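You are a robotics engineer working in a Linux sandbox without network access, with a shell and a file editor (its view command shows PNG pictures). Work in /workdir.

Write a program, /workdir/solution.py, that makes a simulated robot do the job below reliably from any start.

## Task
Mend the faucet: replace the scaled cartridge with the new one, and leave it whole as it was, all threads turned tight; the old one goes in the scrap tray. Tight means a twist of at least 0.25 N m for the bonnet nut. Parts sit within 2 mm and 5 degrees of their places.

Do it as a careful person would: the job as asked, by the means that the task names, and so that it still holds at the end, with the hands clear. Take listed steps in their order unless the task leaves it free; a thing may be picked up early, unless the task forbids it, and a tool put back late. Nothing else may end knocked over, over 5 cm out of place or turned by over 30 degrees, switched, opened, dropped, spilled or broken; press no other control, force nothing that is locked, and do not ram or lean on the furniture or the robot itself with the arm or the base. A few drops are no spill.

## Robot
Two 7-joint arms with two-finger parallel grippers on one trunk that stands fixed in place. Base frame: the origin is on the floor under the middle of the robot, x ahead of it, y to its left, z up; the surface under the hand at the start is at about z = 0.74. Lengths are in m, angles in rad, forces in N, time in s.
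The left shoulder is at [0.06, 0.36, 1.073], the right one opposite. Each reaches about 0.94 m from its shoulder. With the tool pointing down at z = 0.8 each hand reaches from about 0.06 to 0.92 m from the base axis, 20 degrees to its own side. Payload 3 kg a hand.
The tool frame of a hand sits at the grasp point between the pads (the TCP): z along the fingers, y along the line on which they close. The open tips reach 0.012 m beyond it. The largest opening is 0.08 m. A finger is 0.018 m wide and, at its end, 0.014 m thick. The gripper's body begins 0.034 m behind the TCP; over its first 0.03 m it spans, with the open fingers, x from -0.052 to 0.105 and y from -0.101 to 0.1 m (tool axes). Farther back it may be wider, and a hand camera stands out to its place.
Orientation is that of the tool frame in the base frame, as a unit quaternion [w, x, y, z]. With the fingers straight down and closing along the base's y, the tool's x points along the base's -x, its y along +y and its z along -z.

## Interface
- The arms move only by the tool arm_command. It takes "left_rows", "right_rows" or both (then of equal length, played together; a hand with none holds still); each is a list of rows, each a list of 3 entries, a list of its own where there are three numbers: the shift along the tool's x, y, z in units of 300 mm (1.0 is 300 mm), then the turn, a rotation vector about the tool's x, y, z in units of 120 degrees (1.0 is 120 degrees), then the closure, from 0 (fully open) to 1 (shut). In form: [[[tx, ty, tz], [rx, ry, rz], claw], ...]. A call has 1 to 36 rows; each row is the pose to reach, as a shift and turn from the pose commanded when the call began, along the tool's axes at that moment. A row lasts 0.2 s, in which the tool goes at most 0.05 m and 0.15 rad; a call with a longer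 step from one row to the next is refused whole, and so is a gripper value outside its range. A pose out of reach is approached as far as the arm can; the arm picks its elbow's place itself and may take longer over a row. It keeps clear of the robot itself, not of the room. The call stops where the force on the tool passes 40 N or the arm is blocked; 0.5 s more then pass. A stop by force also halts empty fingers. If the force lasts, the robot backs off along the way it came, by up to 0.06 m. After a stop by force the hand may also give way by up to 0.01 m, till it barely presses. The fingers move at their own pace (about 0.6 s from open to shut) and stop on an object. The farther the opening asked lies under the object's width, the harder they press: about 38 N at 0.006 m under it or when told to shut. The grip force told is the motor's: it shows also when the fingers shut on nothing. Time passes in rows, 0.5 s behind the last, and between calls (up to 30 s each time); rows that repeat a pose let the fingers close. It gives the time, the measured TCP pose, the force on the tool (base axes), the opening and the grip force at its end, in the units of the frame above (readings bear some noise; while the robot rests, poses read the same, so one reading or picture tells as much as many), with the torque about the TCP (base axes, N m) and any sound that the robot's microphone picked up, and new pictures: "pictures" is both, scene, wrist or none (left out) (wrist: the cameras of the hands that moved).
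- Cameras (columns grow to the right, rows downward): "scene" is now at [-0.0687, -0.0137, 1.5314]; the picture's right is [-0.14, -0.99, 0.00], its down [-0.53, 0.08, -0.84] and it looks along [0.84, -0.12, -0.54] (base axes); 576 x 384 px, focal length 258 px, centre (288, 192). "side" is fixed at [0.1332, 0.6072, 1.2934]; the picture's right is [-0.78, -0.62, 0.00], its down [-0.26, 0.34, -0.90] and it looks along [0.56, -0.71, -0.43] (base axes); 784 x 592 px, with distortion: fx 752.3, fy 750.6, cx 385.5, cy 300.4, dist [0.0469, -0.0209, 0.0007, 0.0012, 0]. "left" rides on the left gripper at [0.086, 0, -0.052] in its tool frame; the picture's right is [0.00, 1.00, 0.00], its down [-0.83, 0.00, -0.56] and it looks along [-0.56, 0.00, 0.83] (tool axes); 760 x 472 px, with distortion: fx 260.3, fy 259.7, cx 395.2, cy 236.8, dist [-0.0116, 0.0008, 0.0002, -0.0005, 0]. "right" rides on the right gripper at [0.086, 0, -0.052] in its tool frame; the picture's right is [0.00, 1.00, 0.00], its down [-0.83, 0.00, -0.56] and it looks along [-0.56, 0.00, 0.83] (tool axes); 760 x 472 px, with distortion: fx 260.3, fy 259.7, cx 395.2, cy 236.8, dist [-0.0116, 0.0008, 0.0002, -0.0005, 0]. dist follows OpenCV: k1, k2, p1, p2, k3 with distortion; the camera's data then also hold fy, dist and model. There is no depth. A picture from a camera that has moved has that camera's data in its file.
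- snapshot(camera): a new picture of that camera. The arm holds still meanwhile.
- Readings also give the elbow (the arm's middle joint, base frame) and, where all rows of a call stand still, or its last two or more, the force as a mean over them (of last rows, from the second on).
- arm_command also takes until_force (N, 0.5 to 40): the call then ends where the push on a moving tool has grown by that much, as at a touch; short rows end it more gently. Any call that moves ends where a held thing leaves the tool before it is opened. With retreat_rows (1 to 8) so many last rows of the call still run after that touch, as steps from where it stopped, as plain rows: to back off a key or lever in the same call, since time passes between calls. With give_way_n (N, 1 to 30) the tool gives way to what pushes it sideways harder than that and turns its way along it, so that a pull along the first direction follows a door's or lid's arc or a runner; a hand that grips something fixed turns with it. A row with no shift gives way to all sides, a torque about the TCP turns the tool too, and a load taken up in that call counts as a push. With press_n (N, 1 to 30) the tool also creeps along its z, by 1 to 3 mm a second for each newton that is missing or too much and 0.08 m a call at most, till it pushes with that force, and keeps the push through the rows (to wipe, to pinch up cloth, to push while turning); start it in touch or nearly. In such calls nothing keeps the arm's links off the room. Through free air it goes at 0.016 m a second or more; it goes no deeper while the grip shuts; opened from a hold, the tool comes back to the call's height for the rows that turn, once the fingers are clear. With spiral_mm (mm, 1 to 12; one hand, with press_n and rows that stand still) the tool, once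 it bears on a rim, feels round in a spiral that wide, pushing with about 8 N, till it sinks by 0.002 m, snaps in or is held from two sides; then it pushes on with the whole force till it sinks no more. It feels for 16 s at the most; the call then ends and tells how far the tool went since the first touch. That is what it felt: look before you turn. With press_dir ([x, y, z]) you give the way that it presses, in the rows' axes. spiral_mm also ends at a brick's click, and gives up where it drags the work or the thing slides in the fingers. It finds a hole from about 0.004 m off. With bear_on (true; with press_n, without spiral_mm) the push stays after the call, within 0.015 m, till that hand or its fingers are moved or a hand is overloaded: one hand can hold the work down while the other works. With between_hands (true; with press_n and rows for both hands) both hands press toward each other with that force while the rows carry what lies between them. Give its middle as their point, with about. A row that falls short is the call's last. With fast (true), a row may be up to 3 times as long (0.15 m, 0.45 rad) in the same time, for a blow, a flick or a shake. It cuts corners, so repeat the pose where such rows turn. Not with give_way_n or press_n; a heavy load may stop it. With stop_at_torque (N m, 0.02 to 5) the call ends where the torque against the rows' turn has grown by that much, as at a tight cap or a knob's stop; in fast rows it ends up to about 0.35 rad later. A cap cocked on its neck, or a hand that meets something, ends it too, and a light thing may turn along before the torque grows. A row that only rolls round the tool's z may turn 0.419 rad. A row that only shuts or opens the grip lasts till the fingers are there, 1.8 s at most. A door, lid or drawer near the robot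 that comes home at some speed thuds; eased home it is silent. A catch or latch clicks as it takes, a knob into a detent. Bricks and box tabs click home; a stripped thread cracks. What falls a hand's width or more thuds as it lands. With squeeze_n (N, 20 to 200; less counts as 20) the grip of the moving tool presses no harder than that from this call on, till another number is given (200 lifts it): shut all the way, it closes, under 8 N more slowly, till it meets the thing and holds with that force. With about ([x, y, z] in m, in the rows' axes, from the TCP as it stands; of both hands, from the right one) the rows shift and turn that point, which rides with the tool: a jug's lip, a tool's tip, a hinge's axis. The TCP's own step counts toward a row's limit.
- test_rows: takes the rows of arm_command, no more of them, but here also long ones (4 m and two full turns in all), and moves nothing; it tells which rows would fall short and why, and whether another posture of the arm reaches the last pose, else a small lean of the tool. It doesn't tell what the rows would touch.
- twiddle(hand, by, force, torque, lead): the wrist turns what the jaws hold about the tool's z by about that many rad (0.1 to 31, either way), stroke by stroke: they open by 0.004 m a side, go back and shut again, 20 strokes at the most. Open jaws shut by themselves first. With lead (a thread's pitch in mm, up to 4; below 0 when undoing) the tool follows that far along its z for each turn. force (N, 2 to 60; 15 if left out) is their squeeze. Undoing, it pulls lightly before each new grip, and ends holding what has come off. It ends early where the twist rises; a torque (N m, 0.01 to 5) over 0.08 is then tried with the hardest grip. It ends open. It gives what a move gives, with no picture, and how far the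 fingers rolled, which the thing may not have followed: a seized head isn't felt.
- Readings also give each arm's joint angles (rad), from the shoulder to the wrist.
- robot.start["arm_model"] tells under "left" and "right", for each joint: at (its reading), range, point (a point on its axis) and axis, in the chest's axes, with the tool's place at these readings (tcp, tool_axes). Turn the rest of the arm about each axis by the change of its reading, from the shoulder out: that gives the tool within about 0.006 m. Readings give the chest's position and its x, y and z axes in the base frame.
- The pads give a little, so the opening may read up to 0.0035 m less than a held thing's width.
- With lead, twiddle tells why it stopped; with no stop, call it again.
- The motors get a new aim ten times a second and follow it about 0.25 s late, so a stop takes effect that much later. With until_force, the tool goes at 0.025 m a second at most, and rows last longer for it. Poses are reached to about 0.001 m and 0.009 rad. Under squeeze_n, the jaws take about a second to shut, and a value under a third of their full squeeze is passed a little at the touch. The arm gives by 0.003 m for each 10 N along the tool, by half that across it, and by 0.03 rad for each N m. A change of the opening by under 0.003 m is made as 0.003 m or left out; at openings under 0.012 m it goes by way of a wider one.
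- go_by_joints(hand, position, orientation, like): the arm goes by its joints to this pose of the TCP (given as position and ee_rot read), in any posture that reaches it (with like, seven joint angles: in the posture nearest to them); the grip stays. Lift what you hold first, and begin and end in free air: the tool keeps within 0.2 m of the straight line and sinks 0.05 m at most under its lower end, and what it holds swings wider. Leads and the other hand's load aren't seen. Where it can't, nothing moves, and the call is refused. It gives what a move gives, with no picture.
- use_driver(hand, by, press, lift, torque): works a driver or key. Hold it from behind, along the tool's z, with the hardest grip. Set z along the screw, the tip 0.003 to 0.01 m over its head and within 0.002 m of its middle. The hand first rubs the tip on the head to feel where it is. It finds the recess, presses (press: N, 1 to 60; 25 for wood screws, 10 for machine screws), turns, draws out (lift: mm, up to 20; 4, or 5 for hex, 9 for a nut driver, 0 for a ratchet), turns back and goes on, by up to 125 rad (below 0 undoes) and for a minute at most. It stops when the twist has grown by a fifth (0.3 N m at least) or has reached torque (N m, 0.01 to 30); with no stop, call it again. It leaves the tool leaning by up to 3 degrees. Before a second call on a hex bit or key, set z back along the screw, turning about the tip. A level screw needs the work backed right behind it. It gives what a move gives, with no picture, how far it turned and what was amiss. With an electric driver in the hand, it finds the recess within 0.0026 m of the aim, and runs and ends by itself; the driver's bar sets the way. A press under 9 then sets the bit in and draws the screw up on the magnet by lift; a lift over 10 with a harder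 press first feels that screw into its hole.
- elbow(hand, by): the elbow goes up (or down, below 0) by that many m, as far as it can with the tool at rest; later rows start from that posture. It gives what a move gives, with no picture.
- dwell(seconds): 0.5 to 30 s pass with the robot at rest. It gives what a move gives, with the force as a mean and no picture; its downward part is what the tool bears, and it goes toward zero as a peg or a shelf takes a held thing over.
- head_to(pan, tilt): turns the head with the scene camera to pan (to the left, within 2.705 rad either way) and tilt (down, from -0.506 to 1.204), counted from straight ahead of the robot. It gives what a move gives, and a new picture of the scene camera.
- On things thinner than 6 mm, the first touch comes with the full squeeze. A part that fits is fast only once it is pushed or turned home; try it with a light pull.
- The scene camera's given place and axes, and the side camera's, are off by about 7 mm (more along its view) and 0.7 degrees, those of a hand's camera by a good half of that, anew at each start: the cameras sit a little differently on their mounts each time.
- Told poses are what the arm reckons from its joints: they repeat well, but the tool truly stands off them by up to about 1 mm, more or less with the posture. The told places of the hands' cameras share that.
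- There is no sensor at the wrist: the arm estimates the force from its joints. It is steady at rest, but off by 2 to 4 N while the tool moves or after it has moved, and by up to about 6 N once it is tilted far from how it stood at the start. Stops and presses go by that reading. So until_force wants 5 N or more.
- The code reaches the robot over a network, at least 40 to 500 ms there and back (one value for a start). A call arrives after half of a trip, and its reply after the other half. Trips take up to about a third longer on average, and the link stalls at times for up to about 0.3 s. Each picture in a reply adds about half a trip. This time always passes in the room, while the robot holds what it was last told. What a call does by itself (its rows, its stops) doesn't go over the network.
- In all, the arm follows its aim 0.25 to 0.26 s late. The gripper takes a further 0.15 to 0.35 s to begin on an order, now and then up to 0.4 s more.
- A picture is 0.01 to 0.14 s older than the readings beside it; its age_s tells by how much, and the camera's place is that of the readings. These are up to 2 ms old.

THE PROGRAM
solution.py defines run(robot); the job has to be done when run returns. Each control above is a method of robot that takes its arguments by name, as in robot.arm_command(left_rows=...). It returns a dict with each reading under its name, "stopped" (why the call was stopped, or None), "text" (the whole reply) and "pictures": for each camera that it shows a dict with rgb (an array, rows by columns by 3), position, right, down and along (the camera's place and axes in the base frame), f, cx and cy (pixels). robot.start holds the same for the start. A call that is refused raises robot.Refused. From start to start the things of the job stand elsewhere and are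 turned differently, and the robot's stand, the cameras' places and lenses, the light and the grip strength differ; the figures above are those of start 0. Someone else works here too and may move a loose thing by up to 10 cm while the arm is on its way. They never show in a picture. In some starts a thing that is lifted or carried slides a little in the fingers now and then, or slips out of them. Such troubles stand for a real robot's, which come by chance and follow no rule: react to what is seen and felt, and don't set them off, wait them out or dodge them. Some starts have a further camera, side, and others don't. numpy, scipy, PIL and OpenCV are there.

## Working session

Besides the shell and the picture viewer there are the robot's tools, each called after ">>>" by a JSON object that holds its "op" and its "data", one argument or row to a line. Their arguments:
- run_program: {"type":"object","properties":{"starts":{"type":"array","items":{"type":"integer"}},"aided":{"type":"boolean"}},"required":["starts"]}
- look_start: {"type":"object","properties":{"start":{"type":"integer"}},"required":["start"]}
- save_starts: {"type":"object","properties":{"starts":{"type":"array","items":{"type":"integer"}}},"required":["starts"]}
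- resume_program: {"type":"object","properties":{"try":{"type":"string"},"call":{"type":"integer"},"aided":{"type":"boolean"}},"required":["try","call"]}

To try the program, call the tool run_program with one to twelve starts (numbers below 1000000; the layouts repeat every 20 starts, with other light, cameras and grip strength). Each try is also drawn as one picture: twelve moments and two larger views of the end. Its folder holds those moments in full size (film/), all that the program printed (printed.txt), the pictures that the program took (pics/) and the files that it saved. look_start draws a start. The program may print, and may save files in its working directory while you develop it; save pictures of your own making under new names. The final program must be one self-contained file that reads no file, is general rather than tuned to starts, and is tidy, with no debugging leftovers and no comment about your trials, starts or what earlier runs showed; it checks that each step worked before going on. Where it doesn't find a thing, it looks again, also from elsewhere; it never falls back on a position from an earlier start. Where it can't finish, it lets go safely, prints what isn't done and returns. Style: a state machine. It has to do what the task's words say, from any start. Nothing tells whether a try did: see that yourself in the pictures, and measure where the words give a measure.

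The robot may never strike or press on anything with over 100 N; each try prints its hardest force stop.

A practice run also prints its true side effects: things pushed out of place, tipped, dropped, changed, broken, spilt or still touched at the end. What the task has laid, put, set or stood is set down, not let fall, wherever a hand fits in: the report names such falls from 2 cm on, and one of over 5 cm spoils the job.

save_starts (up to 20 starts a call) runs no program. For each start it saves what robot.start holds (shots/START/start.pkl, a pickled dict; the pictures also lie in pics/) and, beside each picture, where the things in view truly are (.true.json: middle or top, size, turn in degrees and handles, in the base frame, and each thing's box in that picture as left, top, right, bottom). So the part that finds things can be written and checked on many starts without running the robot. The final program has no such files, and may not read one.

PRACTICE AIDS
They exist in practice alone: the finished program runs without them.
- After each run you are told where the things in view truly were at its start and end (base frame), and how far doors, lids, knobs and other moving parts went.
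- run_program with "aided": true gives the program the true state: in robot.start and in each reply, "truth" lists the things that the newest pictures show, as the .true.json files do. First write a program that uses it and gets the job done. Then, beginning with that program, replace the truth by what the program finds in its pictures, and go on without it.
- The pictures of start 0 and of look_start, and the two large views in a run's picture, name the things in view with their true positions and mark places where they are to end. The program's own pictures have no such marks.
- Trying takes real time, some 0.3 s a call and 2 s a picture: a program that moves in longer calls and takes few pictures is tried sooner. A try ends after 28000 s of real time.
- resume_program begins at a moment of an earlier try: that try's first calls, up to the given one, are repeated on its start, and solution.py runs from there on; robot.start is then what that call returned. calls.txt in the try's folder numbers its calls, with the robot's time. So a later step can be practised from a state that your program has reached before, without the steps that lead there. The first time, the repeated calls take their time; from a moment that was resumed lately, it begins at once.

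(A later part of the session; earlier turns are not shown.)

>>> {"op": "run_program", "data": {
  "starts": [0,3,4,18],
  "aided": true
}}

```text
start 0: the program ran to its end; ended at 616 s after 398 calls; force stops 0; side effects: none; picture: runs/023_start0/film.png
truly, at the start (base frame, m): new cartridge middle [0.633, -0.238, 0.785], turned -165.0 degrees; trim dome middle [0.632, -0.099, 0.852], turned -90.0 degrees; faucet handle middle [0.632, -0.073, 0.891], turned -90.0 degrees; scrap tray top [0.707, 0.223, 0.744], turned -83.0 degrees; scrap tray middle [0.707, 0.223, 0.755], turned -83.0 degrees; faucet parts board middle [0.64, -0.328, 0.746], turned -97.0 degrees; old faucet middle [0.632, -0.05, 0.797], turned -90.0 degrees
truly, at the end (base frame, m): new cartridge middle [0.631, -0.099, 0.858], turned -90.0 degrees; trim dome middle [0.632, -0.099, 0.852], turned -105.0 degrees; faucet handle middle [0.504, -0.087, 0.756], turned -150.0 degrees; scaled cartridge middle [0.705, 0.222, 0.777], turned -90.0 degrees; scrap tray top [0.707, 0.223, 0.744], turned -83.0 degrees; faucet parts board middle [0.64, -0.328, 0.746], turned -97.0 degrees
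Trying to press the trim dome on: the right arm fell short
Trying to press the trim dome on: the right hand lost what it held
Trying to press the trim dome on: the right arm fell short
Trying to press the trim dome on: the right arm fell short
Trying to press the trim dome on: the right arm fell short
Not done: press the trim dome on; press the handle on; check the work.
[t 616 calls 398 pics 85 cpu 31]

start 3: the program ran to its end; ended at 317 s after 190 calls; force stops 0; side effects: none; picture: runs/023_start3/film.png
truly, at the start (base frame, m): new cartridge middle [0.716, -0.126, 0.759], turned -170.0 degrees; trim dome middle [0.632, -0.049, 0.852], turned -90.0 degrees; faucet handle middle [0.632, -0.023, 0.891], turned -90.0 degrees; scrap tray top [0.677, 0.289, 0.744], turned -76.0 degrees; scrap tray middle [0.677, 0.289, 0.755], turned -76.0 degrees; old faucet middle [0.632, 0.0, 0.797], turned -90.0 degrees; faucet parts board middle [0.663, -0.304, 0.746], turned -80.0 degrees
truly, at the end (base frame, m): new cartridge middle [0.716, -0.126, 0.759], turned -170.0 degrees; bonnet nut middle [0.402, -0.128, 0.753], turned -103.0 degrees; trim dome middle [0.463, 0.052, 0.759], turned -61.0 degrees; faucet handle middle [0.503, -0.04, 0.756], turned -150.0 degrees; scaled cartridge middle [0.677, 0.288, 0.777], turned -90.0 degrees; scrap tray top [0.677, 0.289, 0.744], turned -76.0 degrees; faucet parts board middle [0.663, -0.304, 0.746], turned -80.0 degrees; scrap tray middle [0.677, 0.289, 0.755], turned -76.0 degrees
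Trying to put the new cartridge in: there is no way to take the new cartridge
Trying to put the new cartridge in: there is no way to take the new cartridge
Trying to put the new cartridge in: there is no way to take the new cartridge
Trying to put the new cartridge in: there is no way to take the new cartridge
Trying to put the new cartridge in: there is no way to take the new cartridge
Not done: put the new cartridge in; screw the bonnet nut tight; press the trim dome on; press the handle on; check the work.
[t 317 calls 190 pics 45 cpu 24]

start 4: the program ran to its end; ended at 778 s after 435 calls; force stops 0; side effects: none; picture: runs/023_start4/film.png
truly, at the start (base frame, m): new cartridge middle [0.882, -0.181, 0.785], turned -16.0 degrees; trim dome middle [0.732, 0.001, 0.852], turned -90.0 degrees; faucet handle middle [0.732, 0.027, 0.891], turned -90.0 degrees; scrap tray top [0.804, 0.313, 0.744], turned -84.0 degrees
truly, at the end (base frame, m): new cartridge middle [0.73, 0.001, 0.858], turned -90.0 degrees; trim dome middle [0.732, 0.001, 0.852], turned -103.0 degrees; faucet handle middle [0.603, 0.011, 0.756], turned -150.0 degrees; scaled cartridge middle [0.805, 0.314, 0.777], turned -90.0 degrees; scrap tray top [0.804, 0.313, 0.744], turned -84.0 degrees
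Trying to press the trim dome on: the right arm fell short
Trying to press the trim dome on: the right arm fell short
Trying to press the trim dome on: the right arm fell short
Trying to press the trim dome on: the right arm fell short
Trying to press the trim dome on: the right arm fell short
Not done: press the trim dome on; press the handle on; check the work.
[t 778 calls 435 pics 95 cpu 35]

start 18: the program ran to its end; ended at 960 s after 572 calls; force stops 0; side effects: none; picture: runs/023_start18/film.png
truly, at the start (base frame, m): new cartridge middle [0.854, -0.384, 0.768], turned 89.0 degrees; trim dome middle [0.682, -0.099, 0.852], turned -90.0 degrees; faucet handle middle [0.682, -0.073, 0.891], turned -90.0 degrees; scrap tray top [0.704, 0.237, 0.744], turned -105.0 degrees; faucet parts board middle [0.683, -0.375, 0.746], turned -79.0 degrees; scrap tray middle [0.704, 0.237, 0.755], turned -105.0 degrees; old faucet middle [0.682, -0.05, 0.797], turned -90.0 degrees
truly, at the end (base frame, m): new cartridge middle [0.681, -0.099, 0.858], turned -89.0 degrees; trim dome middle [0.682, -0.099, 0.852], turned -91.0 degrees; faucet handle middle [0.555, -0.088, 0.756], turned -150.0 degrees; scaled cartridge middle [0.708, 0.239, 0.777], turned -90.0 degrees; scrap tray top [0.704, 0.237, 0.744], turned -105.0 degrees; faucet parts board middle [0.683, -0.375, 0.746], turned -79.0 degrees
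Trying to put the new cartridge in: there is no way to take the new cartridge
Trying to press the trim dome on: the right arm fell short
Trying to press the trim dome on: the right arm fell short
Trying to press the trim dome on: the right arm fell short
Trying to press the trim dome on: the right arm fell short
Trying to press the trim dome on: the right arm fell short
Not done: press the trim dome on; press the handle on; check the work.
[t 960 calls 572 pics 132 cpu 48]
```

```bash
cd /workdir && wc -l src/*.py ex/dev.py dv/spy.py && cat src/e_arm.py
```

```text
  296 src/a_shapes.py
   56 src/b_models.py
  220 src/c_vision.py
  322 src/d_scene.py
  152 src/e_arm.py
  392 src/f_skills.py
  145 src/g_states.py
   54 ex/dev.py
   28 dv/spy.py
 1665 total


# ---------------------------------------------------------------------------------------------
# Arms
# ---------------------------------------------------------------------------------------------

OPENING = 0.08
WRIST_MIDDLE, WRIST_SWING = -0.785, 2.5      # the range of the last joint that is used
ARM_LENGTH = 0.70                            # from the shoulder to the wrist's last joint but one


class Trouble(Exception):
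    """A step did not work out."""


class Hand:
    """One arm with its gripper and camera."""

    def __init__(self, robot, name):
        self.robot, self.name = robot, name
        self.side = 1 if name == "left" else -1
        self.shoulder = np.array([0.06, 0.36 * self.side, 1.073])
        self.rest = hand_pose([0.46, 0.42 * self.side, 1.08])
        self.note(robot.start)
        self.aim, self.calm_calls, self.closure, self.heard = self.pose, 1, 0.0, ""
        self.mount, self.told_mounts = None, []
        self.held, self.grasp = None, None       # the part that it carries, and its pose in the tool frame

    def note(self, readings):
        w, x, y, z = readings[f"{self.name}_ee_rot"]
        self.pose = Pose(readings[f"{self.name}_position"], Rotation.from_quat([x, y, z, w]).as_matrix())
        self.width = readings[f"{self.name}_width"]

    @property
    def is_empty(self):
        return self.width < 0.004

    def picture(self):
        """A new picture.  The told place of the camera is steadier than the tool's, so it refines that."""
        picture = self.robot.snapshot(camera=self.name)["pictures"][self.name]
        self.told_mounts.append(self.pose.inverse() @ told_pose(picture))
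        self.pose = told_pose(picture) @ mean_pose(self.told_mounts).inverse()
        return picture

    def view(self, picture=None):
        picture = picture or self.picture()
        return View(picture, self.pose @ self.mount, [(gripper(round(self.width / MM)), self.pose)])

    def skin(self, width):
        """Points on the hand at that opening, in the tool frame."""
        return np.vstack([gripper(round(width / MM)).skin, CAMERA_BODY.skin])

    def wrist(self, pose):
        """Where the wrist's last joint but one lies at a pose."""
        along = pose.R[:, 2]
        inward = self.shoulder - pose.p
        return pose.p - 0.207 * along + 0.088 * unit(inward - (inward @ along) * along)

    def winding(self, pose):
        """About how far to the right of the middle of its range the last joint is turned at a pose."""
        return wrap(bearing(self.wrist(pose) - self.shoulder) - hand_yaw(pose) + self.side * WRIST_MIDDLE)

    def effort(self, pose):
        """Upright poses with the wrist at ease and the arm not stretched cost least."""
        stretch = np.linalg.norm(self.wrist(pose) - self.shoulder) - ARM_LENGTH
        strain = abs(self.winding(pose) - self.side * WRIST_MIDDLE)
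        return 4 * hand_tilt(pose) + 0.4 * strain + 10 * max(0, stretch + 0.02)

    def may_reach(self, pose):
        wrist = self.wrist(pose)
        return (np.linalg.norm(wrist - self.shoulder) < ARM_LENGTH and wrist[2] > TABLE_GUESS + 0.13
                and abs(self.winding(pose)) < WRIST_SWING)

    def reaches(self, pose):
        """Ask the robot whether the arm gets to a pose from above."""
        over = pose.raised(0.06)
        reply = self.robot.test_rows(**self.rows(self.path(self.aim, over, 0.15, 0.6) + [pose]))
        return "every row is in reach" in reply["text"]

    def path(self, start, goal, step, angle_step):
        """Poses along a straight line; the hand turns the way that its last joint allows."""
        spin = self.winding(start) - self.winding(goal)
        spin += wrap(hand_yaw(goal) - hand_yaw(start) - spin)
        lean = turn_vector(start.R.T @ turn(-spin * UP) @ goal.R)
        count = math.ceil(max(np.linalg.norm(goal.p - start.p) / step,
                              (abs(spin) + np.linalg.norm(lean)) / angle_step, 1))
        return [Pose(start.p + s * (goal.p - start.p), turn(s * spin * UP) @ start.R @ turn(s * lean))
                for s in np.arange(1, count + 1) / count]

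    def rows(self, poses):
        steps = [self.aim.inverse() @ pose for pose in poses]
        return {f"{self.name}_rows": [[(s.p / 0.3).tolist(), (turn_vector(s.R) / math.radians(120)).tolist(),
                                       self.closure] for s in steps]}

    def play(self, poses, **options):
        """Run through poses; gives why the arm stopped early, or None."""
        while poses:
            count = 1
            while count < min(36, len(poses)) and self.aim.is_near(poses[count], 1.0, 2.0):
                count += 1
            reply = self.robot.arm_command(**self.rows(poses[:count]), **options)
            self.note(reply)
            self.heard += str(reply.get("heard") or "")
            self.aim, poses = poses[count - 1], poses[count:]
            # The commanded pose isn't told: it is followed by reckoning and drawn toward the readings.
            calm = not reply["stopped"] and "press_n" not in options and self.aim.is_near(self.pose, 3 * MM, 0.03)
            self.calm_calls = self.calm_calls + 1 if calm else 0
            trust = 1 / np.clip(self.calm_calls, 1, 4)
            shift, twist = self.pose.p - self.aim.p, turn_vector(self.pose.R @ self.aim.R.T)
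            self.aim = self.aim.turned(trust * twist).shifted(trust * shift)
            if "left the tool" in (reply["stopped"] or "") or (self.held and self.is_empty):
                raise Trouble(f"the {self.name} hand lost what it held")
            if reply["stopped"]:
                return reply["stopped"]
        return None

    def move(self, goal, step=0.035, **options):
        """Go to a pose through free air."""
        if not self.aim.is_near(goal, 0.4 * MM, 0.005):
            stopped = self.play(self.path(self.aim, goal, step, 0.13), **options)
            if stopped or not self.pose.is_near(goal, 0.008, 0.1):
                raise Trouble(f"the {self.name} arm {'met something' if stopped else 'fell short'}")

    def creep(self, goal):
        """Go to a pose close to things, ready to stop at a touch."""
        self.move(goal, 0.005, until_force=12)

    def touch(self, goal):
        """Go toward a pose till something is felt; False if nothing is."""
        return bool(self.play(self.path(self.aim, goal, 0.0025, 0.05), until_force=6))

    def press(self, force, rolls=(0,) * 10, **options):
        """Push straight down while the hand rolls through the given angles."""
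        down = (-UP @ self.aim.R).tolist()
        return self.play([self.aim.turned(-angle * UP) for angle in rolls], press_n=force, press_dir=down, **options)

    def roll(self, angle, step=0.4, **options):
        """Turn about the tool's own axis; gives why it stopped early, or None."""
        calls = math.ceil(abs(angle) / 1.7)
        for _ in range(calls):
            angles = np.linspace(0, angle / calls, 1 + math.ceil(abs(angle) / calls / step))[1:]
            stopped = self.play([self.aim.rolled(a) for a in angles], **options)
            if stopped:
                return stopped
        return None

    def grip(self, width):
        closure = float(np.clip(1 - width / OPENING, 0, 1))
        if closure != self.closure:
            self.closure, self.calm_calls = closure, 0
            self.play([self.aim] * 2)
            self.calm_calls = 0
```

```bash
cd /workdir && cat src/f_skills.py
```

```text
# ---------------------------------------------------------------------------------------------
# Looking, fetching, placing and fastening
# ---------------------------------------------------------------------------------------------

PITCH, THREAD_TURNS = 0.0015, 4
TIGHT = 0.4           # N m, with a margin over the twist that is asked for


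class Mechanic:
    """The skills that the job is made of.  Each raises Trouble if it does not work out."""

    def __init__(self, robot):
        self.right, self.left = Hand(robot, "right"), Hand(robot, "left")
        self.scene = Scene()
        self.overview = None

    # Getting about

    def route(self, hand, goal):
        """Go up, across at the lowest height that is free, and down."""
        skin = hand.skin(hand.width)
        if hand.held:
            skin = np.vstack([skin, hand.grasp.to_world(hand.held.model.skin)])
        far = np.linalg.norm((goal.p - hand.aim.p)[:2]) > 0.03
        for cruise in self.scene.table + np.arange(0.14 if far else 0.04, 0.42, 0.02):
            start, end = (pose.raised(max(0, cruise - pose.p[2])) for pose in (hand.aim, goal))
            if all(self.scene.is_free(pose.to_world(skin), 0.012) for pose in hand.path(start, end, 0.015, 0.1)):
                hand.move(start)
                hand.move(end)
                if end.p[2] > goal.p[2]:
                    hand.creep(goal)
                return
        raise Trouble(f"the {hand.name} hand has no free way")

    def travel(self, hand, goal):
        """Bring a hand to a pose, with the other one out of the way."""
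        other = self.left if hand is self.right else self.right
        if not other.aim.is_near(other.rest, 0.02, 0.2):
            self.route(other, other.rest)
        self.route(hand, goal)

    def is_workable(self, hand, tool, width, margin):
        """Whether a hand at that opening can come down to a pose without touching anything."""
        poses = [tool.raised(height) for height in (0, 0.03, 0.06)]
        return (all(hand.may_reach(pose) for pose in poses)
                and all(self.scene.is_free(pose.to_world(hand.skin(width)), margin) for pose in poses))

    # Looking

    def calibrate(self, hand):
        """Find the camera's true mount from the open fingertips, twice alike."""
        hand.grip(OPENING)
        found = []
        for yaw in (0, -0.3, 0.3, -0.6, 0.6, 0):
            hand.move(hand.rest.rolled(yaw))
            match, mount = calibrate(hand.picture(), mean_pose(hand.told_mounts))
            alike = [other for other in found if other.is_near(mount, MM, 0.01)]
            if match > SURE and alike:
                hand.mount = mean_pose(alike + [mount])
                return
            found.append(mount)
        raise Trouble(f"the {hand.name} camera does not show its fingers")

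    def lookouts(self, hands):
        """Views of the table from one high place after another."""
        for x, y, pitch in ((0.5, 0.15, 0), (0.68, 0.25, -0.4), (0.48, 0.36, -0.5), (0.62, 0.0, -0.3)):
            for hand in hands:
                self.travel(hand, hand_pose([x, y * hand.side, 1.07], 0, pitch))
                yield self.look(hand)

    def look(self, hand):
        """A view from where the hand is.  A part that it carries is checked and measured anew."""
        view = hand.view()
        if not hand.held:
            return view
        grasp = self.scene.track_held(hand.held, view, hand.pose, hand.grasp)
        if grasp is None:
            raise Trouble(f"the {hand.held.name} is not seen in the fingers")
        hand.grasp = grasp
        return view.among([(hand.held.model, hand.pose @ grasp)])

    def find_faucet(self, hand):
        for view in self.lookouts([hand]):
            if (self.scene.faucet and self.scene.track_faucet(view)) or self.scene.find_faucet(view):
                self.scene.survey(view)
                return view
        raise Trouble("the faucet is not to be seen")

    def find_tray(self):
        for view in self.lookouts([self.left]):
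            self.scene.survey(view)
            if self.scene.tray and self.scene.shows_tray(view):
                return
        raise Trouble("the scrap tray is not to be seen")

    def close_views(self, part, point):
        """Up to two views of a point from nearby and from different sides."""
        for hand in (self.right, self.left):
            facing, poses = bearing(point - hand.shoulder), []
            for swing, back, pitch in itertools.product((-0.6, 0.6, 0, -1.4, 1.4, 2.2), (0.01, 0.07), (0, 0.4)):
                yaw = facing - hand.side * swing
                pose = hand_pose(point - back * heading(yaw) + 0.11 * UP, yaw, pitch)
                eye = (pose @ hand.mount).p
                hidden = any(m.hides(p.to_local(point[None]), p.to_local(eye))[0] for m, p in self.scene.things(part))
                apart = all(abs(wrap(yaw - hand_yaw(other))) > 0.5 for other in poses)
                if len(poses) < 2 and apart and not hidden and self.is_workable(hand, pose, OPENING, 0.015):
                    poses.append(pose)
            if poses:
                hand.grip(OPENING)
                return [self.travel(hand, pose) or self.look(hand) for pose in poses]
        return []

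    def examine(self, part, guess):
        """Have a close look at what may be a part, and keep its pose if it is."""
        part.pose = guess
        views = self.close_views(part, part.middle(guess) + 0.005 * UP)
        part.pose = None
        guesses = [guess] + [pose for view in views for pose in self.scene.candidates(part, view, [part.middle(guess)])]
        fitted = [self.scene.refine(part, pose, views)[1] for pose in guesses] if views else []
        ratings = [min(self.scene.rating(part, view.among(self.scene.things()), pose) for view in views)
                   for pose in fitted]
        if ratings and max(ratings) >= SURE:
            part.pose = fitted[np.argmax(ratings)]
        return part.pose is not None

    def locate(self, part):
        """Search for a loose part whose place isn't known."""
        if part.pose is not None:
            return
        for view in self.lookouts([self.right, self.left]):
            if self.scene.track_faucet(view) or self.scene.find_faucet(view):
                self.scene.survey(view)
            if any(self.examine(part, guess) for guess in self.scene.candidates(part, view)[:3]):
                return
        raise Trouble(f"the {part.name} is not to be found")

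    # Where a part can go: each gives the tool poses for a part that is held in that way

    def onto_faucet(self, part, grasp):
        seats = [self.scene.seat(part).rolled(angle) for angle in round_about(24 if part.is_round else 1)]
        return [tool for tool in (seat @ grasp.inverse() for seat in seats) if hand_tilt(tool) < 0.35]

    def onto(self, spots, *tilts):
        return lambda part, grasp: [tool for tilt in tilts for spot in spots
                                    for tool in part.placings(grasp, spot, tilt)]

    def onto_table(self, *tilts):
        return self.onto(self.scene.free_spots(self.overview), *tilts)

    def into_tray(self):
        spots = [self.scene.tray.to_world(np.array([0, y, TRAY_FLOOR])) for y in (0, -0.025, 0.025)]
        return self.onto(spots, 0, math.pi / 2, -math.pi / 2)

    def destination(self, hand, part, grasp, place, width):
        """The easiest tool pose at which a held part is at its place; None if there is none."""
        tools = place(part, grasp)
        for tool in sorted(tools, key=lambda tool: hand.effort(tool) + 10 * np.linalg.norm(tool.p - tools[0].p)):
            if self.is_workable(hand, tool, width, 0.002) and (hand_tilt(tool) < 0.1 or hand.reaches(tool)):
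                return tool
        return None

    def plan(self, hand, part, place):
        """The easiest grip from which a part can go to a place, and the opening for it; or None."""
        def cost(tool):
            return hand.effort(tool) + 0.3 * abs(wrap(hand_yaw(tool) - hand_yaw(hand.aim)))
        tools, on_faucet = sorted(part.grips(self.scene.table), key=cost), self.scene.on_faucet(part)
        if on_faucet and part is self.scene.nut:
            tools = [tool for tool in tools if hand_tilt(tool) < 0.1]
        for margin, spare in ((0.008, 0.024), (0.002, 0.024), (0.001, 0.012)):
            width = min(OPENING, part.width + spare)
            for tool in tools:
                grasp = part.squared(tool.inverse() @ part.pose)
                with self.scene.without(part):
                    usable = (self.is_workable(hand, tool, width, 0.002 if on_faucet else margin)
                              and self.destination(hand, part, grasp, place, width))
                if usable and (hand_tilt(tool) < 0.1 or hand.reaches(tool)):
                    return tool, width
        return None

    # Fetching

    def close_on(self, hand, part, tool, views=()):
        """With the open fingers about a part at that tool pose: look, centre them and shut them."""
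        height = (part.top if part.stands else part.waist)[0] * UP
        before = part.pose.to_world(height)
        if not self.scene.track(part, [*views, self.look(hand)]):
            raise Trouble(f"the {part.name} is not between the fingers")
        hand.creep(tool.shifted(part.pose.to_world(height) - before))
        hand.grip(0)
        if not -0.005 < hand.width - part.width < (0.008 if part.is_cartridge else 0.003):
            raise Trouble(f"the fingers missed the {part.name}")

    def take(self, hand, part, place):
        """Pick a part up, or off the faucet, so that it can go to a place; False if no grip allows that."""
        views = []
        for _ in range(6):
            self.locate(part)
            planned = self.plan(hand, part, place)
            if planned is None:
                return False
            tool, width = planned
            if views and hand.aim.is_near(tool.raised(0.05), 0.008, 0.15):
                break
            hand.grip(OPENING)
            self.travel(hand, tool.raised(0.05))
            views = views[-1:] + [self.look(hand)]
            if not self.scene.track(part, views):
                views = []
                if part.seated:
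                    self.find_faucet(hand)
                else:
                    part.pose = None
        else:
            raise Trouble(f"the {part.name} does not stay in its place")
        hand.grip(width)
        hand.creep(tool.raised(0.035))
        hand.creep(tool)
        self.close_on(hand, part, tool, views)
        self.lift(hand, part)
        return True

    def lift(self, hand, part):
        """Draw the gripped part up till it is clear; if it sticks, it is let back down."""
        on_faucet, part.seated = self.scene.on_faucet(part), False
        hand.grasp = part.squared(hand.pose.inverse() @ part.pose)
        if on_faucet and part is self.scene.nut:
            self.unscrew(hand, part)
        start = hand.aim
        clear = self.scene.table + STEM_TOP + 0.015 - part.lowest(start @ hand.grasp) if on_faucet else 0.025
        stuck = on_faucet and hand.play(hand.path(start, start.raised(0.012), 0.001, 0.1))
        if stuck or hand.play(hand.path(hand.aim, start.raised(max(clear, 0.025)), 0.005, 0.1), until_force=12):
            hand.touch(start)
            raise Trouble(f"the {part.name} does not come free")
        hand.held, part.pose = part, None
        self.look(hand)

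    def fetch(self, hand, part, place):
        """Take a part; one that lies badly for that is first set somewhere handier, upright if possible."""
        for _ in range(4):
            if self.take(hand, part, place):
                return
            for tilts, helper in itertools.product(((0,), (math.pi / 2, -math.pi / 2)), (self.right, self.left)):
                table = self.onto_table(*tilts)
                if self.take(helper, part, table):
                    self.set_down(helper, table)
                    break
            else:
                break
        raise Trouble(f"there is no way to take the {part.name}")

    # Placing

    def spare_width(self, hand):
        return min(OPENING, hand.width + 0.024)

    def hover(self, hand, place, height):
        """Hold the carried part that far over its place; gives the view from there."""
        tool = self.destination(hand, hand.held, hand.grasp, place, self.spare_width(hand))
        if tool is None:
            raise Trouble(f"the {hand.held.name} can't be brought to its place")
        self.travel(hand, tool.raised(height))
        return self.look(hand)

    def nearest(self, hand, place):
        """Of the tool poses that put the carried part at a place, the one that the hand is over."""
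        def distance(tool):
            return np.linalg.norm(tool.p - hand.aim.p) + 0.1 * np.linalg.norm(tool.R - hand.aim.R)
        tool = min(place(hand.held, hand.grasp), key=distance, default=None)
        if tool is None:
            raise Trouble(f"the {hand.held.name} has turned in the fingers")
        return tool

    def rest(self, hand):
        """Note that the carried part now rests where it is."""
        part, hand.held = hand.held, None
        part.pose = hand.pose @ hand.grasp
        return part

    def release(self, hand):
        """Open the fingers and go up."""
        hand.grip(self.spare_width(hand))
        hand.move(hand.aim.raised(0.05), 0.015)
        hand.grip(OPENING)

    def set_down(self, hand, place):
        self.hover(hand, place, 0.025)
        self.lower(hand, place)

    def lower(self, hand, place):
        """Lower the carried part till it rests on what is under it, let go, and see that it stays."""
        tool = self.nearest(hand, place)
        hand.creep(tool.raised(0.02))
        hand.touch(tool.raised(-0.012))
        self.look(hand)
        if abs(hand.pose.p[2] - self.nearest(hand, place).p[2]) > 0.007:
            hand.move(hand.aim.raised(0.04))
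            raise Trouble(f"something is in the way of the {hand.held.name}")
        part = self.rest(hand)
        self.release(hand)
        if not self.scene.track(part, [self.look(hand)]):
            part.pose = None
            self.locate(part)

    def gap(self, hand):
        """How far above its seat the carried part is seen to be."""
        self.scene.track_faucet(self.look(hand))
        return (hand.pose @ hand.grasp).p[2] - self.scene.seat(hand.held).p[2]

    def offer(self, hand, part, rest):
        """Bring the carried part onto the faucet till it is at most that far above its seat."""
        top = part.entry if part.is_cartridge else STEM_TOP - part.seat.p[2]
        if not self.scene.track_faucet(self.hover(hand, self.onto_faucet, top + 0.02)):
            self.find_faucet(hand)
            if not self.scene.track_faucet(self.hover(hand, self.onto_faucet, top + 0.02)):
                raise Trouble("the faucet is not where it was")
        hand.move(self.nearest(hand, self.onto_faucet).raised(top + 0.012))
        hand.heard = ""
        if not hand.touch(self.nearest(hand, self.onto_faucet).raised(part.entry + 0.007)):
            self.gap(hand)
            hand.move(self.nearest(hand, self.onto_faucet).raised(part.entry + 0.005))
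            hand.touch(self.nearest(hand, self.onto_faucet).raised(-0.008))
        for _ in range(2):
            gap = self.gap(hand)
            if gap > rest:
                hand.press(10, spiral_mm=3)
                gap = self.gap(hand)
            if gap > rest and not part.is_round:
                hand.press(8, 0.14 * np.sin(round_about(32)))
                gap = self.gap(hand)
            if gap < rest:
                return
        hand.move(hand.aim.raised(top + 0.02 - gap), 0.005)
        raise Trouble(f"the {part.name} does not go onto the faucet")

    # Fastening

    def regrip(self, hand, nut, winding):
        """Let go of the nut, turn the wrist back and take hold again."""
        hand.grip(nut.width + 0.018)
        hand.roll(winding - hand.winding(hand.aim))
        tool = hand_pose(nut.pose.to_world(nut.top[0] * UP), hand_yaw(hand.aim))
        hand.move(tool)
        self.close_on(hand, nut, tool)

    def unscrew(self, hand, nut):
        """Turn the gripped nut to the left under a light pull, till it rises off its thread."""
        for stroke in range(2 * THREAD_TURNS + 2):
            if stroke:
                self.regrip(hand, nut, WRIST_SWING)
            hand.grasp, level = nut.squared(hand.pose.inverse() @ nut.pose), hand.pose.p[2]
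            angle = (hand.winding(hand.aim) + WRIST_SWING) / 3
            for _ in range(3):
                if hand.roll(-angle, 0.145, press_n=5, press_dir=[0, 0, -1]):
                    raise Trouble("the hand is stopped while it undoes the bonnet nut")
                if hand.pose.p[2] - level > 0.008:
                    return
        raise Trouble("the bonnet nut does not come off")

    def tighten(self, hand, nut):
        """Turn the nut to the right till it resists, and does so again at once from a fresh grip."""
        resisted, turned = False, 0.0
        while turned < (THREAD_TURNS + 3) * 2 * math.pi:
            self.regrip(hand, nut, -0.5 if resisted else -WRIST_SWING)
            start = hand.winding(hand.pose)
            stopped = hand.roll(1.5 if resisted else 2 * WRIST_SWING - 0.3, 0.145, press_n=4, stop_at_torque=TIGHT)
            stroke = hand.winding(hand.pose) - start
            turned += stroke
            if resisted and stopped and stroke < 0.45:
                return
            resisted = bool(stopped)
        raise Trouble("the bonnet nut does not get tight")

    def press_home(self, hand, part):
        """Push a part that rests on its seat till it snaps in."""
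        for force in (20, 30, 30):
            if "snap" not in hand.heard:
                hand.press(force)
        if "snap" not in hand.heard:
            raise Trouble(f"the {part.name} does not snap home")

    def confirm_seated(self, hand, part):
        """Let go of a fitted part and see that it sits in its place."""
        self.release(hand)
        view = self.look(hand)
        self.scene.track_faucet(view)
        if not self.scene.track(part, [view]):
            part.pose = None
        if part.pose is None or np.linalg.norm(part.pose.p - self.scene.seat(part).p) > 0.0035:
            raise Trouble(f"the {part.name} does not sit in its place")
        part.seated, part.pose = True, self.scene.seat(part)
```

```bash
cd /workdir && cat src/g_states.py
```

```text
# ---------------------------------------------------------------------------------------------
# The state machine
# ---------------------------------------------------------------------------------------------

class State(enum.Enum):
    SURVEY = "find the things"
    PULL_HANDLE = "pull the handle off"
    PULL_DOME = "pull the trim dome off"
    UNSCREW_NUT = "unscrew the bonnet nut"
    SCRAP_OLD = "put the scaled cartridge in the scrap tray"
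    SEAT_NEW = "put the new cartridge in"
    SCREW_NUT = "screw the bonnet nut tight"
    PRESS_DOME = "press the trim dome on"
    PRESS_HANDLE = "press the handle on"
    INSPECT = "check the work"
    RECOVER = "get the hands free"
    GIVE_UP = "let go"
    DONE = "done"


STEPS = list(State)[:list(State).index(State.RECOVER)]
TRIES = 5


class Repair(Mechanic):
    """Each step may be entered again after a mishap: it goes on from what is then seen."""

    def __init__(self, robot):
        super().__init__(robot)
        self.mishaps = (Trouble, robot.Refused)
        self.step, self.failures = State.SURVEY, dict.fromkeys(STEPS, 0)
        self.actions = {
            State.SURVEY: self.survey,
            State.PULL_HANDLE: lambda: self.take_off(self.scene.handle),
            State.PULL_DOME: lambda: self.take_off(self.scene.dome),
            State.UNSCREW_NUT: lambda: self.take_off(self.scene.nut),
            State.SCRAP_OLD: self.scrap_old,
            State.SEAT_NEW: self.seat_new,
            State.SCREW_NUT: self.screw_nut,
            State.PRESS_DOME: lambda: self.press_on(self.scene.dome),
            State.PRESS_HANDLE: lambda: self.press_on(self.scene.handle),
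            State.INSPECT: self.inspect,
            State.RECOVER: self.recover,
            State.GIVE_UP: self.give_up,
        }

    def run(self):
        state = State.SURVEY
        while state is not State.DONE:
            self.step = state if state in STEPS else self.step
            try:
                state = self.actions[state]() or STEPS[STEPS.index(state) + 1]
            except self.mishaps as mishap:
                print(f"Trying to {state.value}: {mishap}")
                self.failures[self.step] += 1
                state = State.RECOVER if self.failures[self.step] < TRIES else State.GIVE_UP

    def survey(self):
        for hand in (self.left, self.right):
            self.calibrate(hand)
        self.overview = self.find_faucet(self.right)
        self.locate(self.scene.new)

    def take_off(self, part):
        self.locate(part)
        if self.scene.on_faucet(part):
            table = self.onto_table(0)
            self.fetch(self.right, part, table)
            self.set_down(self.right, table)

    def scrap_old(self):
        old = self.scene.old
        self.locate(old)
        self.find_tray()
        if not self.scene.in_tray(old):
            self.fetch(self.left, old, self.into_tray())
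            if not self.scene.shows_tray(self.hover(self.left, self.into_tray(), 0.04)):
                self.find_tray()
                self.hover(self.left, self.into_tray(), 0.04)
            self.lower(self.left, self.into_tray())
        if not self.scene.in_tray(old):
            raise Trouble("the scaled cartridge is not in the tray")

    def seat_new(self):
        new = self.scene.new
        self.fetch(self.right, new, self.onto_faucet)
        self.offer(self.right, new, 0.004)
        self.confirm_seated(self.right, self.rest(self.right))

    def screw_nut(self):
        nut = self.scene.nut
        self.fetch(self.right, nut, self.onto_faucet)
        self.offer(self.right, nut, THREAD_TURNS * PITCH + 0.003)
        self.tighten(self.right, self.rest(self.right))
        self.confirm_seated(self.right, nut)

    def press_on(self, part):
        self.fetch(self.right, part, self.onto_faucet)
        self.offer(self.right, part, 0.004)
        self.press_home(self.right, self.rest(self.right))
        self.confirm_seated(self.right, part)

    def inspect(self):
        self.find_faucet(self.right)
        self.find_tray()
        if not self.scene.track(self.scene.old, [self.look(self.left)]):
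            self.scene.old.pose = None
        self.scrap_old()
        self.travel(self.left, self.left.rest)
        print("The faucet is mended.")
        return State.DONE

    def recover(self):
        """Put down whatever is still carried, open the hands, and go back to the step."""
        for hand in (self.right, self.left):
            part, hand.held = hand.held, None
            if part:
                hand.play([hand.aim] * 4)
            if part and not hand.is_empty:
                hand.held = part
                self.set_down(hand, self.onto_table(0, math.pi / 2, -math.pi / 2))
            elif hand.closure > 0:
                self.release(hand)
        return self.step

    def give_up(self):
        """Let go without dropping anything, and tell what is left."""
        for hand in (self.right, self.left):
            try:
                if hand.held:
                    hand.touch(hand.aim.raised(self.scene.table - hand.aim.p[2]))
                    hand.held = None
                if hand.closure > 0:
                    self.release(hand)
                self.route(hand, hand.rest)
            except self.mishaps as mishap:
                print(f"Trying to {State.GIVE_UP.value}: {mishap}")
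        print("Not done: " + "; ".join(step.value for step in STEPS[STEPS.index(self.step):]) + ".")
        return State.DONE


def run(robot):
    Repair(robot).run()
```

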